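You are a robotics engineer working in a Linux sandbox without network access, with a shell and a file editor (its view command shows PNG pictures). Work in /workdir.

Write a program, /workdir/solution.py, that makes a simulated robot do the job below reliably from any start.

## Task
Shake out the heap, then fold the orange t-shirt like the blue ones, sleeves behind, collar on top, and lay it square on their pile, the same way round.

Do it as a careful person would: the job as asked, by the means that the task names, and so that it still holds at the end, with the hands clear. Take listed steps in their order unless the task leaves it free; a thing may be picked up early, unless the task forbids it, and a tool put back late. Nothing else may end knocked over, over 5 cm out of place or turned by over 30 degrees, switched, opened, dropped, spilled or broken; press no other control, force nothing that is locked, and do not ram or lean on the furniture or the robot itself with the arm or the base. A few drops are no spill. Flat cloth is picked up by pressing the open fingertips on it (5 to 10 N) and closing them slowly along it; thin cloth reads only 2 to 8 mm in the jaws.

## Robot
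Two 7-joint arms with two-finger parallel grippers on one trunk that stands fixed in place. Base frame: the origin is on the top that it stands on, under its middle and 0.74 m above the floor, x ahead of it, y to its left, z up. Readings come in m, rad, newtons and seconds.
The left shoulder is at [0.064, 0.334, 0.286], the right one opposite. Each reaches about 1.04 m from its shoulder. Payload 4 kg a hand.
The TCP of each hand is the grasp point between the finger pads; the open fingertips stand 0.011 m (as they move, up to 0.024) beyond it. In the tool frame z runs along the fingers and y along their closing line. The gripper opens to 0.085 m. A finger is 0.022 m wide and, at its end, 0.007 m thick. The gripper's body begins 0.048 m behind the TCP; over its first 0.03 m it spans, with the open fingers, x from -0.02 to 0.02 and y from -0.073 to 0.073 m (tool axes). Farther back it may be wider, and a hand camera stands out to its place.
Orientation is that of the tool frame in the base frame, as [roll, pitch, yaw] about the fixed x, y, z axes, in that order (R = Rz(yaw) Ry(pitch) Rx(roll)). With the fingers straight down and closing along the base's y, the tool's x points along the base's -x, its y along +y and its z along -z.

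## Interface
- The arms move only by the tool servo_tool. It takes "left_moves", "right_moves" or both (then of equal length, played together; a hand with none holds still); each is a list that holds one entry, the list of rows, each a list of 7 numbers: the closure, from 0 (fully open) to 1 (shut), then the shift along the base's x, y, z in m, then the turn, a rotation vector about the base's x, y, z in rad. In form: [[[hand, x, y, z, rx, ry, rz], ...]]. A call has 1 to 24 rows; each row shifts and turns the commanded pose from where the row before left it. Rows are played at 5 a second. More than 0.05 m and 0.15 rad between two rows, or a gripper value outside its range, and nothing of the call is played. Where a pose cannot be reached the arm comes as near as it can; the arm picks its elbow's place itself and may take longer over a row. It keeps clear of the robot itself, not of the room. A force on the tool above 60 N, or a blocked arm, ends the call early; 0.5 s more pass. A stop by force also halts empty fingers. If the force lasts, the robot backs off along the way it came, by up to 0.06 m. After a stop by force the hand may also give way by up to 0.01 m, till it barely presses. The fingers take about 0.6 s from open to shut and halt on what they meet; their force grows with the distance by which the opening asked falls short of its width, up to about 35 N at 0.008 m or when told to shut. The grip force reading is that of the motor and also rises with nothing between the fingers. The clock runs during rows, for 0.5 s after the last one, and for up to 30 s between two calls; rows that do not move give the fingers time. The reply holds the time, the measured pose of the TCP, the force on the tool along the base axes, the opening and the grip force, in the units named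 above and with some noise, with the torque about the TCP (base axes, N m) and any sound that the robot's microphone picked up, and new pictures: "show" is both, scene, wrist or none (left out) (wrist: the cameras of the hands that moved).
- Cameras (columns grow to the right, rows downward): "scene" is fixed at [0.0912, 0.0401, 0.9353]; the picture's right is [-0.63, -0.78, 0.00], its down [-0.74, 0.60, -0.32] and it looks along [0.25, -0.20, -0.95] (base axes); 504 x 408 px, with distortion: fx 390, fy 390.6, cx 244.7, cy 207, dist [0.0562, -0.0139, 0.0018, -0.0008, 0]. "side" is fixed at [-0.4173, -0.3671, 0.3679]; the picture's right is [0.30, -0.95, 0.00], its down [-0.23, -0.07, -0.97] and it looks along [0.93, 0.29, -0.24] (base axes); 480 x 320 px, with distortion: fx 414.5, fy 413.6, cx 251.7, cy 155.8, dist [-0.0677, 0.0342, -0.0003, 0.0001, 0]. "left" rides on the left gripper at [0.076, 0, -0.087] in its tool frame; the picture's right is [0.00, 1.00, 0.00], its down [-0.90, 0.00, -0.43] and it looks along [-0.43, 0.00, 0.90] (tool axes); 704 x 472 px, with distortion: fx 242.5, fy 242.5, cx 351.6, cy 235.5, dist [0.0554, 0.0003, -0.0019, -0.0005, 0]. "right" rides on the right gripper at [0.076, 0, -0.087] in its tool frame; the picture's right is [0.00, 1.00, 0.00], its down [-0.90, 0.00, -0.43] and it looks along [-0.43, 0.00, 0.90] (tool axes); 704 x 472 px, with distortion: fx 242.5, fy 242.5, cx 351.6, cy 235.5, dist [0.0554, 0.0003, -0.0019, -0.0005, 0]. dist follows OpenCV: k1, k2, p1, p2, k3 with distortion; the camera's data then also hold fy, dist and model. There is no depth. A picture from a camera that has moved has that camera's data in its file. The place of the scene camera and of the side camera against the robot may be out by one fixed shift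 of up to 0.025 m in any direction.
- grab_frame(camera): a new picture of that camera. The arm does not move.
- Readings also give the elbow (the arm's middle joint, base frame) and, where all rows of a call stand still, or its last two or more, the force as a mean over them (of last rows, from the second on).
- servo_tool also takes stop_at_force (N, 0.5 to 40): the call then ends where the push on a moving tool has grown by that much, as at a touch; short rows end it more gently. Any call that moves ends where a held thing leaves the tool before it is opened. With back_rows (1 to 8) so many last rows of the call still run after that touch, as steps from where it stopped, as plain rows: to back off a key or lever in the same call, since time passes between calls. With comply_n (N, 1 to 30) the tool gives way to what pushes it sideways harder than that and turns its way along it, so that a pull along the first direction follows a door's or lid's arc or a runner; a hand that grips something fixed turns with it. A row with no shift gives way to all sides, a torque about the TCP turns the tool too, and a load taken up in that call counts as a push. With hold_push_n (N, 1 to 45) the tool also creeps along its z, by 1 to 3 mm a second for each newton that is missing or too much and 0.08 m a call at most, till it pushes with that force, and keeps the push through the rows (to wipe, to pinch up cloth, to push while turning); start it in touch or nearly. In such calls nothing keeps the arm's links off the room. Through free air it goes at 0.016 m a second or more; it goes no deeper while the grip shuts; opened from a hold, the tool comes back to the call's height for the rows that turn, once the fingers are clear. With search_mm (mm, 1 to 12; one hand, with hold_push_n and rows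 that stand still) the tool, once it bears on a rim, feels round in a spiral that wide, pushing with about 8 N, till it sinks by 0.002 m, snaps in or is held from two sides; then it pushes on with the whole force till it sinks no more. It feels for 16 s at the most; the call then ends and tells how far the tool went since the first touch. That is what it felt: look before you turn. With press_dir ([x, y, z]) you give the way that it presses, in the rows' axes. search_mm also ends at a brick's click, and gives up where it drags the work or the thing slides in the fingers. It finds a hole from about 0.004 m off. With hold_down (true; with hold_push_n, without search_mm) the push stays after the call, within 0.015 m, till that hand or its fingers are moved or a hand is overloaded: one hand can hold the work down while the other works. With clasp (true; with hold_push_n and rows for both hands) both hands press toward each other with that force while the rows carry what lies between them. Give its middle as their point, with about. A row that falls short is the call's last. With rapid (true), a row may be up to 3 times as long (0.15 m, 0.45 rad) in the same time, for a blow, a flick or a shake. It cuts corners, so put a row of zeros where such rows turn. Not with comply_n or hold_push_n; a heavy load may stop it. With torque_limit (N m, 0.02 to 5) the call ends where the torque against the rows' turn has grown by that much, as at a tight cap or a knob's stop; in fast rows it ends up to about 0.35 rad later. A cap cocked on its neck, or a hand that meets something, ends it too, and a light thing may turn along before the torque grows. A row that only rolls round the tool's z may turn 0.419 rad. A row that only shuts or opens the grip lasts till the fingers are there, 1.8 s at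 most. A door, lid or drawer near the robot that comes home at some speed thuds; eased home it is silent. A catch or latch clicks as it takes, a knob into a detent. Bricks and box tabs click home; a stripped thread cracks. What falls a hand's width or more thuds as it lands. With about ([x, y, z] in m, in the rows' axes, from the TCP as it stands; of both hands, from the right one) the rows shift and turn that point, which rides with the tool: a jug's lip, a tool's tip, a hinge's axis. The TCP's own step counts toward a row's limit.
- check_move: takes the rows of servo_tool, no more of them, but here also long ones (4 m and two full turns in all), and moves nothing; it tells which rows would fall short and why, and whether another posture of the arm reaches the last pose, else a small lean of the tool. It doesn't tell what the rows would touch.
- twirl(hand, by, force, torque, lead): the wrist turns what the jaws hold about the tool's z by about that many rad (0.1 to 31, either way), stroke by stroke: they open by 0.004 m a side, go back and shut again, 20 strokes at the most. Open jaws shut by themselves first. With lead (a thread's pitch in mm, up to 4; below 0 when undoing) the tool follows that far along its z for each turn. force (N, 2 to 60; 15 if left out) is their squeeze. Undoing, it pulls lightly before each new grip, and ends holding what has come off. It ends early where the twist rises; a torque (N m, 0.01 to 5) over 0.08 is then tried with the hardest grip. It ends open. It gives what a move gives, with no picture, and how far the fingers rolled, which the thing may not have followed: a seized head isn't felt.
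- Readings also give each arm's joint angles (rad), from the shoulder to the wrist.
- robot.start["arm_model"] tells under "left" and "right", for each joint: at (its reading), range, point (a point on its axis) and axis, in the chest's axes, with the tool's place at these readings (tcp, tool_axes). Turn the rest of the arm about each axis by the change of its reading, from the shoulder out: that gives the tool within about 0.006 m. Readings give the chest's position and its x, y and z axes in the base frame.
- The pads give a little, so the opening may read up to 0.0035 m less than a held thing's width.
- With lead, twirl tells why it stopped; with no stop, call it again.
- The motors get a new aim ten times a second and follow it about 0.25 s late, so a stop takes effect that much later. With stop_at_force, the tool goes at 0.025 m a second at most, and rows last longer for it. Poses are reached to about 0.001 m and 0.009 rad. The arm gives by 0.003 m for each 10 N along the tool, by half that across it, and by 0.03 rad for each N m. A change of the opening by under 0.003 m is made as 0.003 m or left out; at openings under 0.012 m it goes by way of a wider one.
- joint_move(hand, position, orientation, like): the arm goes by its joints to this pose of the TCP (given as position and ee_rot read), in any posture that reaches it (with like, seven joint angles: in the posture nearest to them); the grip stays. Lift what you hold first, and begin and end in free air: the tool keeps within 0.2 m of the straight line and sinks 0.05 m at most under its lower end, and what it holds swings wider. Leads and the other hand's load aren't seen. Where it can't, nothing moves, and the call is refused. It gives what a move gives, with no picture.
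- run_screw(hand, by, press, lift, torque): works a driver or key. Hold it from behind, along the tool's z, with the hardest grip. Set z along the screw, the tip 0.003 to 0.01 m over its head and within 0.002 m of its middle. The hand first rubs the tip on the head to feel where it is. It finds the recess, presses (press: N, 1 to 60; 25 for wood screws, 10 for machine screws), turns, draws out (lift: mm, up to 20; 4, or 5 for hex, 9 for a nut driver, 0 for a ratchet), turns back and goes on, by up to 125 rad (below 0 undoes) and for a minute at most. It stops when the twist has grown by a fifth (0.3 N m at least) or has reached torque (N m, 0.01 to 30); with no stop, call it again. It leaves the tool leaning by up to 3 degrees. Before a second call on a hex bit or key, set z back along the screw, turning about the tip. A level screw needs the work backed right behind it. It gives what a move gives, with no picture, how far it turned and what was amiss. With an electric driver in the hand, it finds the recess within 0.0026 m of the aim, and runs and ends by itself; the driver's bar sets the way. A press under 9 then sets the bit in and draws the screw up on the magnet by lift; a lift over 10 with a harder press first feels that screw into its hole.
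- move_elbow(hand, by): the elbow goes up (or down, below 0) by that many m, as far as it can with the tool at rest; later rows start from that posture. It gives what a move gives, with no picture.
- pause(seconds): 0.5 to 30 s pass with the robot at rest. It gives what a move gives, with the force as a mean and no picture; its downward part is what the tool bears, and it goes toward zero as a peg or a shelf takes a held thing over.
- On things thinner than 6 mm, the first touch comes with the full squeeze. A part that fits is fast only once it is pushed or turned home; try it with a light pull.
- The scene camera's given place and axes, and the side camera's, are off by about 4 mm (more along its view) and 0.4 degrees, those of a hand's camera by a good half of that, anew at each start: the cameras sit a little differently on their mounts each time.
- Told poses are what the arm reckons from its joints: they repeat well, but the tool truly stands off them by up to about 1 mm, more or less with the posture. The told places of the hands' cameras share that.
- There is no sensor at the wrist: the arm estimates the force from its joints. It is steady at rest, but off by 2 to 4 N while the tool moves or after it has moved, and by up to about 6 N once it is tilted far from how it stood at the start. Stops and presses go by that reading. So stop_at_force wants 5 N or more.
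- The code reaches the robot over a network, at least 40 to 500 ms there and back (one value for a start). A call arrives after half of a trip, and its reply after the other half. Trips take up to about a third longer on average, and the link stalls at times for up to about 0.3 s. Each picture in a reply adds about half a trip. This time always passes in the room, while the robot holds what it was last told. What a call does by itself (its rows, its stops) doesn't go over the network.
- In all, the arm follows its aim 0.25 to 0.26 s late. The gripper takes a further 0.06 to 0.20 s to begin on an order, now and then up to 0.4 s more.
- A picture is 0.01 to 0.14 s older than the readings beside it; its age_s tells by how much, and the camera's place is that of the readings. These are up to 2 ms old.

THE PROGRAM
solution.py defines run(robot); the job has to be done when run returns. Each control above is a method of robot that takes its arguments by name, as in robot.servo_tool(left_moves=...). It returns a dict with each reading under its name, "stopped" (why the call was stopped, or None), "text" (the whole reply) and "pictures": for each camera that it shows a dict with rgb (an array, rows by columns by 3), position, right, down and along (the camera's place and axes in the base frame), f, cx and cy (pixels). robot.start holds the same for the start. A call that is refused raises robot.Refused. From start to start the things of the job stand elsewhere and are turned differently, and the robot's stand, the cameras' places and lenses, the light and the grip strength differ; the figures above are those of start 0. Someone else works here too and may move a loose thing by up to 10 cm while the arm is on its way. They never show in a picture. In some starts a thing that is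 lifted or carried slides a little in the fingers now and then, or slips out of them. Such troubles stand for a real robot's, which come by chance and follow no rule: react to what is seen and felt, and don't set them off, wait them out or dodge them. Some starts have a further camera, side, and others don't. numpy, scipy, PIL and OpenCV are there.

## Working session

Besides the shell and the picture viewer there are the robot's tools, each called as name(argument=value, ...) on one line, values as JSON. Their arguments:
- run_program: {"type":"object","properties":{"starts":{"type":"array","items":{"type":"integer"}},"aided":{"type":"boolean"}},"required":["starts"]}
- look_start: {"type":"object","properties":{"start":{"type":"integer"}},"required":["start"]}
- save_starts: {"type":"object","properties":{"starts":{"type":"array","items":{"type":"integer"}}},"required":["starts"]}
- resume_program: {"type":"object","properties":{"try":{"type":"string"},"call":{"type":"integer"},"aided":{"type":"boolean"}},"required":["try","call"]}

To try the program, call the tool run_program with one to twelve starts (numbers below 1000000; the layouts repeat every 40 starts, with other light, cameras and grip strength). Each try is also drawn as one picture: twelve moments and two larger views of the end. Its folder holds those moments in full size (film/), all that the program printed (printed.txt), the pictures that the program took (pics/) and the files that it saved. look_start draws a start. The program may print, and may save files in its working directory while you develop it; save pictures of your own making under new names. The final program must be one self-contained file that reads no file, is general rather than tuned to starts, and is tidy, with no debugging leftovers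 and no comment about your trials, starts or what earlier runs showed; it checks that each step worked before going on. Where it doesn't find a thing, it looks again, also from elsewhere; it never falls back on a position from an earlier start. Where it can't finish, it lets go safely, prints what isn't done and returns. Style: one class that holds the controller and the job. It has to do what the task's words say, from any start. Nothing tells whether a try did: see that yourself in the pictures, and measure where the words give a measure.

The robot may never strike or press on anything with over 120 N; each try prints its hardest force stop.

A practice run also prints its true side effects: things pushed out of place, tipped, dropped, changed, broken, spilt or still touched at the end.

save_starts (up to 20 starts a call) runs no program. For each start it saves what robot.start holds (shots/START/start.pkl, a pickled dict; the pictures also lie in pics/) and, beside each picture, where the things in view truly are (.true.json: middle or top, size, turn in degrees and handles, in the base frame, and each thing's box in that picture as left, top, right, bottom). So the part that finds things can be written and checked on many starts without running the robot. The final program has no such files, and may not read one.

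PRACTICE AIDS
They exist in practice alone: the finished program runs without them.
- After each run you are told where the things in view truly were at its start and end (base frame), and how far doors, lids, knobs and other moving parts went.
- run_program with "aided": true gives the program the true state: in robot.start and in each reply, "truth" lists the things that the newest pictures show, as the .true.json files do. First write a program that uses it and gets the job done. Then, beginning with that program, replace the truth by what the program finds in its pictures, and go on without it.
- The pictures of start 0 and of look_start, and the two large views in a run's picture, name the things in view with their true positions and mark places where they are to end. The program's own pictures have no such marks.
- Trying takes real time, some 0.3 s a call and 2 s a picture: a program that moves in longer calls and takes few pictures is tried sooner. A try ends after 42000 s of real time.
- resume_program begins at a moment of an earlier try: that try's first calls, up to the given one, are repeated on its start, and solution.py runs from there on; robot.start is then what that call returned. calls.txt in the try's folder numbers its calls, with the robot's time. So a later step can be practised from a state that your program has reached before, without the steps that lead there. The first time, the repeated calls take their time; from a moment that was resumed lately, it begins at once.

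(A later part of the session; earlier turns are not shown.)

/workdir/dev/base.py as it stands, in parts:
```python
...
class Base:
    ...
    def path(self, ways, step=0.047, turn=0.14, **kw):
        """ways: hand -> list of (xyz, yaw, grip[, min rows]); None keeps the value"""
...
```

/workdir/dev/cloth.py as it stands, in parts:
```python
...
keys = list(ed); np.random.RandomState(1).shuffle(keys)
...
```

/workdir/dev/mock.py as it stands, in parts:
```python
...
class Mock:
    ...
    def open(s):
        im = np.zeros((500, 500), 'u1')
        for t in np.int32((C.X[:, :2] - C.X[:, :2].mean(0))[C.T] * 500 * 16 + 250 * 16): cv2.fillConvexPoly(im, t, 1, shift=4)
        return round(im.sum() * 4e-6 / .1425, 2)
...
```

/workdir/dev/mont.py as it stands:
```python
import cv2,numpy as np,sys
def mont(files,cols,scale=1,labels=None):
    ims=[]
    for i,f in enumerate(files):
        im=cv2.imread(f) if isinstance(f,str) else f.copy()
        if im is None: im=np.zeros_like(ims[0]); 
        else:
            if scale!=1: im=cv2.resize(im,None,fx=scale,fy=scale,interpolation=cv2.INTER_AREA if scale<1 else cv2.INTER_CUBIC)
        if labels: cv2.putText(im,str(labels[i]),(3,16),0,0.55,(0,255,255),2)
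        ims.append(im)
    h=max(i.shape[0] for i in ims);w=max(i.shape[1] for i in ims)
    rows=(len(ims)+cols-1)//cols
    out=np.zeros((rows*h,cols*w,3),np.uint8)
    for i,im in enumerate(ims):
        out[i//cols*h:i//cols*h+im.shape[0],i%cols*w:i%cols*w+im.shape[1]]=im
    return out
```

View /workdir/v/a.png

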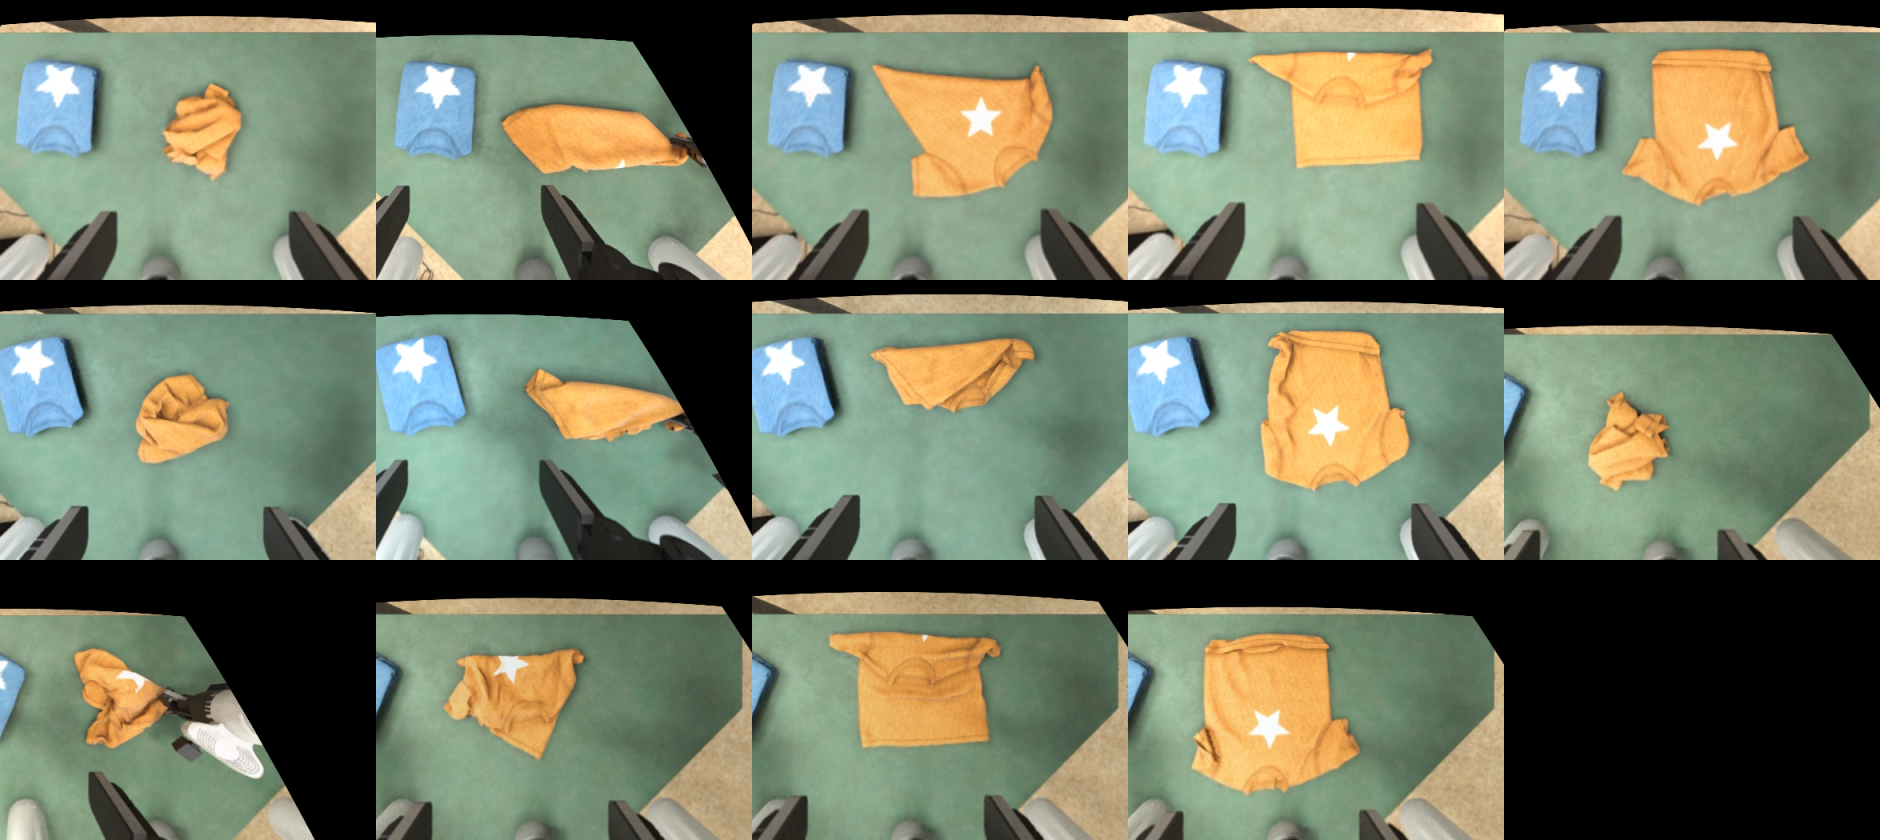

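View /workdir/runs/005_start32/film.png

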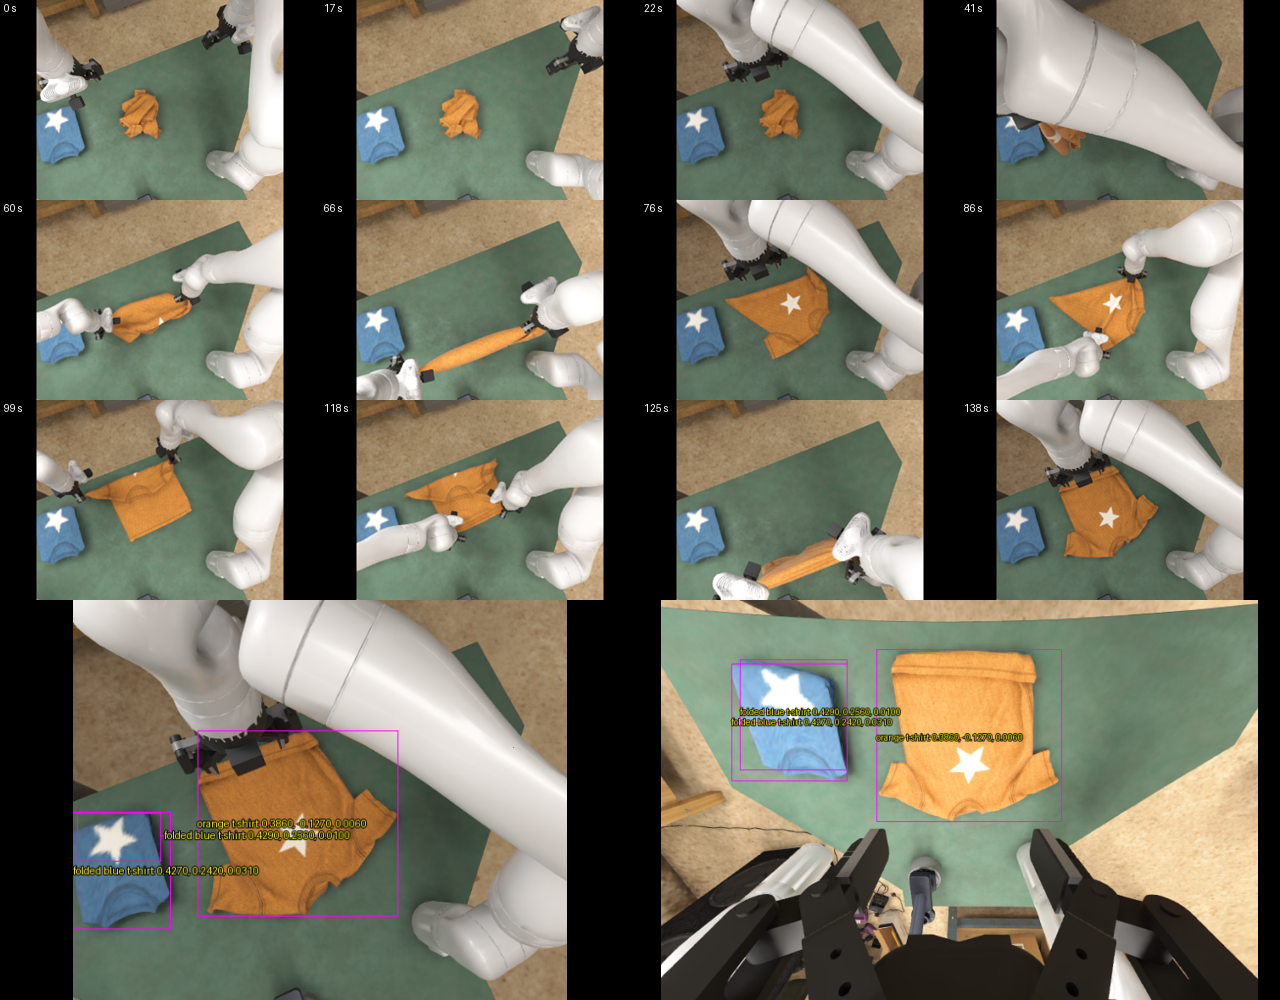

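View /workdir/v/x0.015.png

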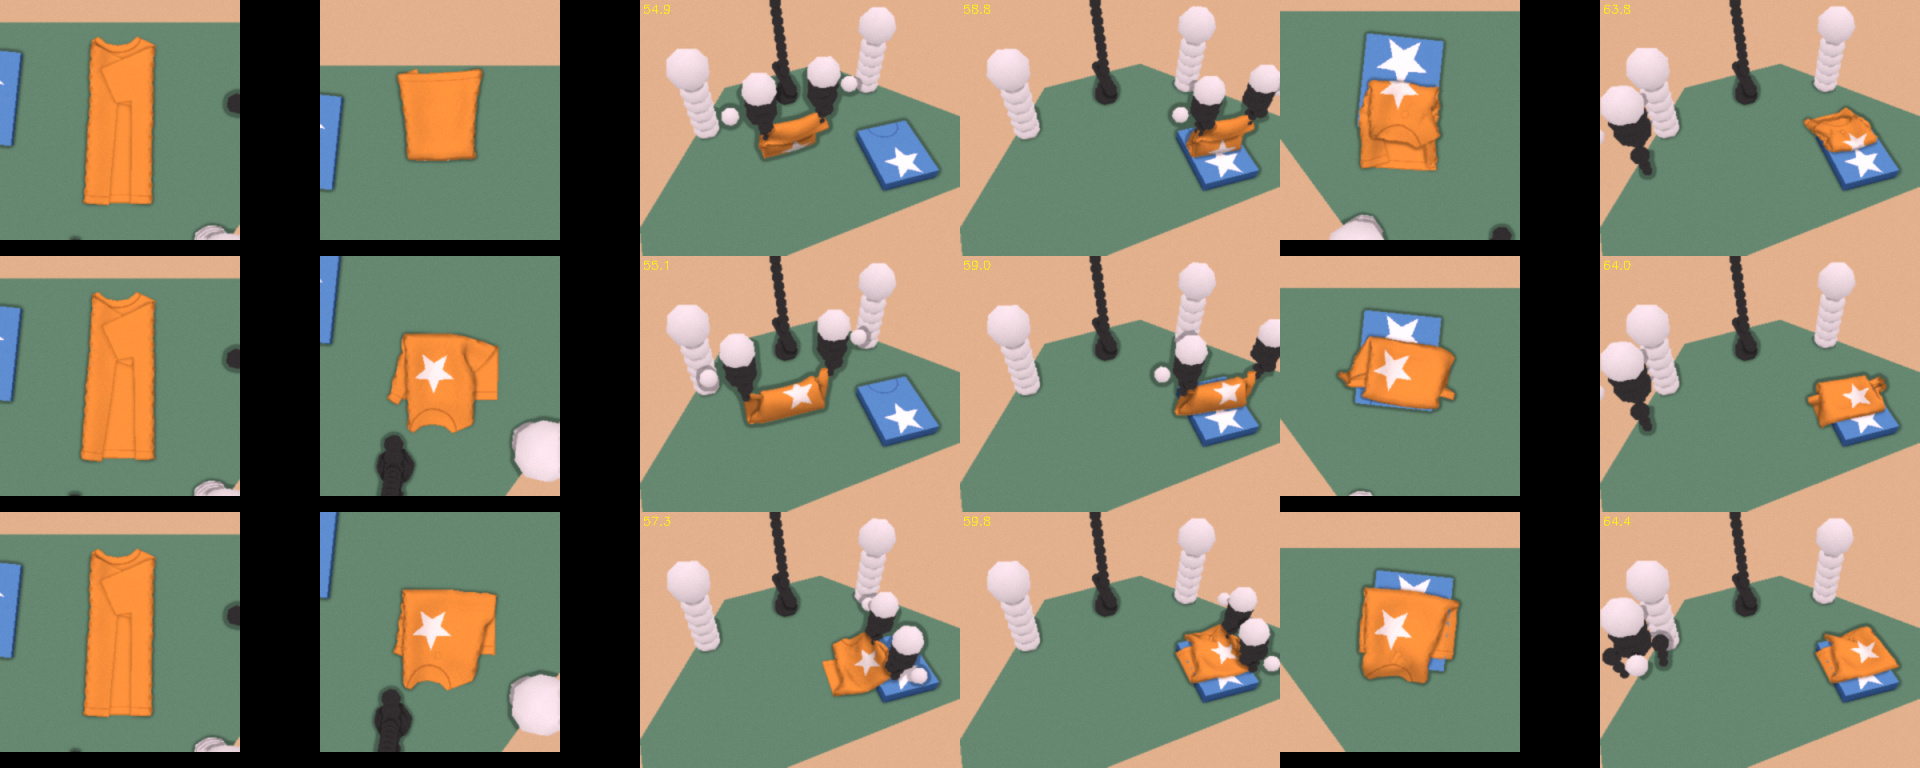

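```bash
cd /workdir; python3 -c "
import sys; sys.path.insert(0,'dev')
from mont import *
fs=['runs/005_start32/pics/%s_side.png'%k for k in ('016','027','042','057')]+['runs/005_start32/pics/%s.png'%k for k in ('037_left','052_left')]
ims=[cv2.imread(f) for f in fs]; ims=[i if i.shape[1]<500 else i[100:420,110:590] for i in ims]
cv2.imwrite('v/a.png',mont(ims,3,1.2))
"; sed -n 1,8p dev/cloth.py; grep -n topview -A8 dev/mock.py | tail -12; cat runs/005_start32/calls.txt | cut -c1-150 | tail -8; python3 - <<E
import pickle
s=pickle.load(open('/workdir/shots/32/start.pkl','rb')); print(s.keys())
import json,glob
print(open(glob.glob('/workdir/shots/32/pics/*scene.true.json')[0]).read()[:1500])
E
```

```text
import numpy as np, cv2, os
from scipy.spatial import Delaunay
from scipy.sparse.csgraph import dijkstra
from jit import C
HALF = [(0.157, 0), (0.157, 0.255), (0.195, 0.248), (0.235, 0.335), (0.125, 0.385), (0.048, 0.42), (0.028, 0.403)]
OUT = np.array(HALF + [(0, 0.398)] + [(-x, y) for x, y in HALF[::-1]])
def inside(P, m=0.0):
    c = (OUT * 1000).astype('f4'); return np.array([cv2.pointPolygonTest(c, (float(p[0] * 1000), float(p[1] * 1000)), True) > m * 1000 for p in P])
193:    def topview(s, c=None, size=300):
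194-        c = C.X[:, :2].mean(0) if c is None else c; keep = s.camera
195-        s.camera = lambda _: (dict(position=np.r_[c, 2.], right=np.array([0, -1., 0]), down=np.array([-1., 0, 0]), along=np.array([0, 0, -1.]), f=1000, fy=1000, cx=size / 2, cy=size / 2, dist=[0] * 5), size, size)
196-        im = s.render('film')['rgb'][..., ::-1].copy(); s.camera = keep; return im
38 119.4 s grab_frame
39 122.9 s servo_tool
40 125.3 s servo_tool
41 125.7 s grab_frame
42 131.7 s servo_tool
43 135.2 s servo_tool
44 137.1 s servo_tool
45 137.5 s grab_frame
dict_keys(['stopped', 'text', 't', 'left_position', 'left_ee_rot', 'left_force', 'left_moment', 'left_grip_width', 'left_finger_force', 'left_joint angles', 'left_elbow', 'right_position', 'right_ee_rot', 'right_force', 'right_moment', 'right_grip_width', 'right_finger_force', 'right_joint angles', 'right_elbow', 'chest position', 'chest axes', 'pictures', 'arm_model'])
{"time_s": 0.0, "things": [{"name": "orange t-shirt", "centre": [0.371, -0.108, 0.028], "corners": [[0.246, -0.129, 0.007], [0.42, -0.195, 0.038], [0.489, -0.126, 0.012], [0.325, -0.006, 0.011]], "top_z": 0.073, "own_corners": [[0.434, -0.09, 0.002], [0.363, -0.031, 0.002], [0.323, -0.024, 0.001], [0.452, -0.154, 0.001]], "lies_open": 0.2, "neck": [0.275, -0.143, 0.002], "box": [169, 183, 255, 284]}, {"name": "folded blue t-shirt", "centre": [0.427, 0.242, 0.031], "size": [0.189, 0.229, 0.021], "yaw": 84.0, "tilt": 0, "foot_top_z": [0.021, 0.042], "box": [-5, 216, 99, 335]}, {"name": "folded blue t-shirt", "centre": [0.429, 0.256, 0.01], "size": [0.189, 0.229, 0.021], "yaw": 81.0, "tilt": 0, "foot_top_z": [-0.002, 0.022], "box": [4, 224, 89, 266]}]}
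```

View /workdir/v/a.png

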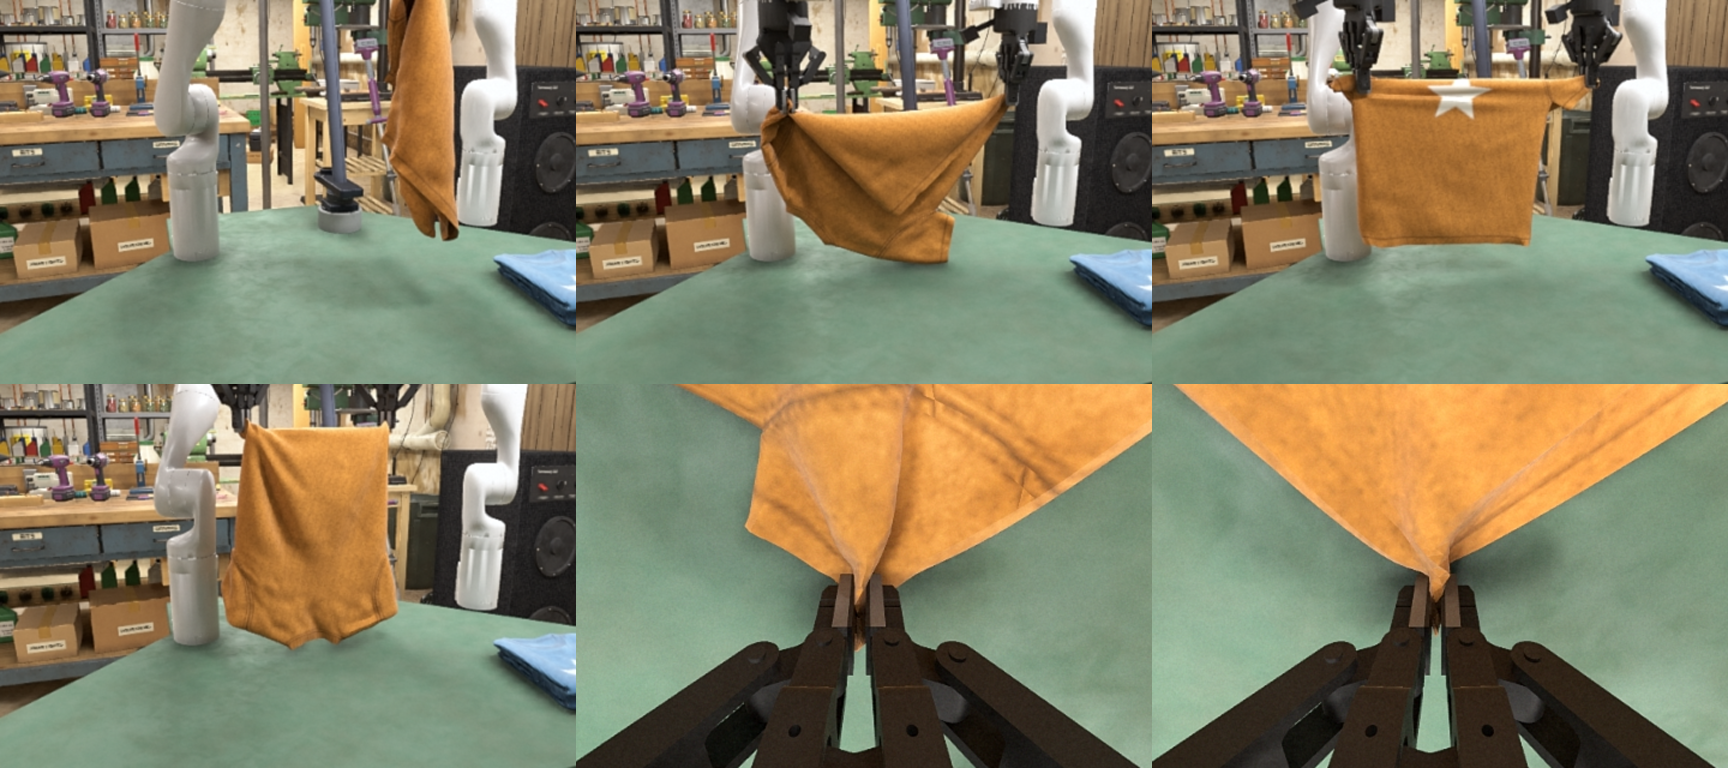

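save_starts(starts=[72,112,152,192,232,272,312,352,392,432,472,512,552,592,632,672])

```text
shots/72: start.pkl, pics/000_scene.true.json, pics/000_right.true.json, pics/000_left.true.json, pics/000_side.true.json
shots/112: start.pkl, pics/000_scene.true.json, pics/000_right.true.json, pics/000_left.true.json, pics/000_side.true.json
shots/152: start.pkl, pics/000_scene.true.json, pics/000_right.true.json, pics/000_left.true.json, pics/000_side.true.json
shots/192: start.pkl, pics/000_scene.true.json, pics/000_right.true.json, pics/000_left.true.json, pics/000_side.true.json
shots/232: start.pkl, pics/000_scene.true.json, pics/000_right.true.json, pics/000_left.true.json, pics/000_side.true.json
shots/272: start.pkl, pics/000_scene.true.json, pics/000_right.true.json, pics/000_left.true.json, pics/000_side.true.json
shots/312: start.pkl, pics/000_scene.true.json, pics/000_right.true.json, pics/000_left.true.json, pics/000_side.true.json
shots/352: start.pkl, pics/000_scene.true.json, pics/000_right.true.json, pics/000_left.true.json, pics/000_side.true.json
shots/392: start.pkl, pics/000_scene.true.json, pics/000_right.true.json, pics/000_left.true.json, pics/000_side.true.json
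shots/432: start.pkl, pics/000_scene.true.json, pics/000_right.true.json, pics/000_left.true.json, pics/000_side.true.json
shots/472: start.pkl, pics/000_scene.true.json, pics/000_right.true.json, pics/000_left.true.json, pics/000_side.true.json
shots/512: start.pkl, pics/000_scene.true.json, pics/000_right.true.json, pics/000_left.true.json, pics/000_side.true.json
shots/552: start.pkl, pics/000_scene.true.json, pics/000_right.true.json, pics/000_left.true.json, pics/000_side.true.json
shots/592: start.pkl, pics/000_scene.true.json, pics/000_right.true.json, pics/000_left.true.json, pics/000_side.true.json
shots/632: start.pkl, pics/000_scene.true.json, pics/000_right.true.json, pics/000_left.true.json, pics/000_side.true.json
shots/672: start.pkl, pics/000_scene.true.json, pics/000_right.true.json, pics/000_left.true.json, pics/000_side.true.json
```

```bash
cd /workdir; python3 - <<E
import pickle,json,glob
for s in [32]+[72+40*k for k in range(16)]:
    st=pickle.load(open(f'shots/{s}/start.pkl','rb')); T=json.load(open(glob.glob(f'shots/{s}/pics/*scene.true.json')[0]))['things']
    print(s, st['pictures']['scene']['f'], st['pictures']['left']['f'], list(st['pictures']), st['left_position'], T[0]['centre'], T[0]['own_corners'][3], T[1]['centre'],T[1]['yaw'])
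print(st['arm_model']['left']['range'])
E
```

```text
32 419.4 242.5 ['scene', 'right', 'left', 'side'] [0.4591, 0.0094, 0.3672] [0.371, -0.108, 0.028] [0.452, -0.154, 0.001] [0.427, 0.242, 0.031] 84.0
72 551.0 242.5 ['scene', 'right', 'left', 'side'] [0.4595, 0.0146, 0.3674] [0.371, -0.108, 0.028] [0.452, -0.154, 0.001] [0.427, 0.242, 0.031] 84.0
112 551.0 242.5 ['scene', 'right', 'left', 'side'] [0.4578, 0.0446, 0.3668] [0.371, -0.108, 0.028] [0.452, -0.154, 0.001] [0.427, 0.242, 0.031] 84.0
152 531.9 242.5 ['scene', 'right', 'left', 'side'] [0.4521, 0.0848, 0.356] [0.371, -0.108, 0.028] [0.452, -0.154, 0.001] [0.427, 0.242, 0.031] 84.0
192 551.0 242.5 ['scene', 'right', 'left', 'side'] [0.3686, 0.0787, 0.3252] [0.371, -0.108, 0.028] [0.452, -0.154, 0.001] [0.427, 0.242, 0.031] 84.0
232 551.0 242.5 ['scene', 'right', 'left', 'side'] [0.5402, 0.0587, 0.318] [0.371, -0.108, 0.028] [0.452, -0.154, 0.001] [0.427, 0.242, 0.031] 84.0
272 432.9 242.5 ['scene', 'right', 'left', 'side'] [0.4503, 0.0934, 0.3162] [0.371, -0.108, 0.028] [0.452, -0.154, 0.001] [0.427, 0.242, 0.031] 84.0
312 443.5 242.5 ['scene', 'right', 'left', 'side'] [0.4554, 0.0644, 0.3655] [0.371, -0.108, 0.028] [0.452, -0.154, 0.001] [0.427, 0.242, 0.031] 84.0
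352 551.0 242.5 ['scene', 'right', 'left', 'side'] [0.4562, 0.0559, 0.3671] [0.371, -0.108, 0.028] [0.452, -0.154, 0.001] [0.427, 0.242, 0.031] 84.0
392 551.0 242.5 ['scene', 'right', 'left', 'side'] [0.5424, 0.0234, 0.2975] [0.371, -0.108, 0.028] [0.452, -0.155, 0.001] [0.427, 0.242, 0.031] 84.0
432 492.2 242.5 ['scene', 'right', 'left', 'side'] [0.4591, 0.0221, 0.3671] [0.371, -0.108, 0.028] [0.452, -0.154, 0.001] [0.427, 0.242, 0.031] 84.0
472 551.0 242.5 ['scene', 'right', 'left', 'side'] [0.4561, 0.0568, 0.3678] [0.371, -0.108, 0.028] [0.452, -0.154, 0.001] [0.427, 0.242, 0.031] 84.0
512 551.0 242.5 ['scene', 'right', 'left', 'side'] [0.4598, 0.0168, 0.3675] [0.371, -0.108, 0.028] [0.452, -0.154, 0.001] [0.427, 0.242, 0.031] 84.0
552 535.7 242.5 ['scene', 'right', 'left', 'side'] [0.4596, 0.0107, 0.3673] [0.371, -0.108, 0.028] [0.452, -0.154, 0.001] [0.427, 0.242, 0.031] 84.0
592 450.4 242.5 ['scene', 'right', 'left', 'side'] [0.4599, 0.0109, 0.3674] [0.371, -0.108, 0.028] [0.452, -0.154, 0.001] [0.427, 0.242, 0.031] 84.0
632 551.0 242.5 ['scene', 'right', 'left', 'side'] [0.458, 0.0408, 0.3676] [0.371, -0.108, 0.028] [0.452, -0.154, 0.001] [0.427, 0.242, 0.031] 84.0
672 551.0 242.5 ['scene', 'right', 'left', 'side'] [0.5385, 0.0709, 0.314] [0.371, -0.108, 0.028] [0.452, -0.155, 0.001] [0.427, 0.242, 0.031] 84.0
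[[-3.05433, 3.05433], [-2.19911, 2.19911], [-3.05433, 3.05433], [0.03491, 2.53073], [-3.05433, 3.05433], [-2.04204, 2.04204], [-3.05433, 3.05433]]
```

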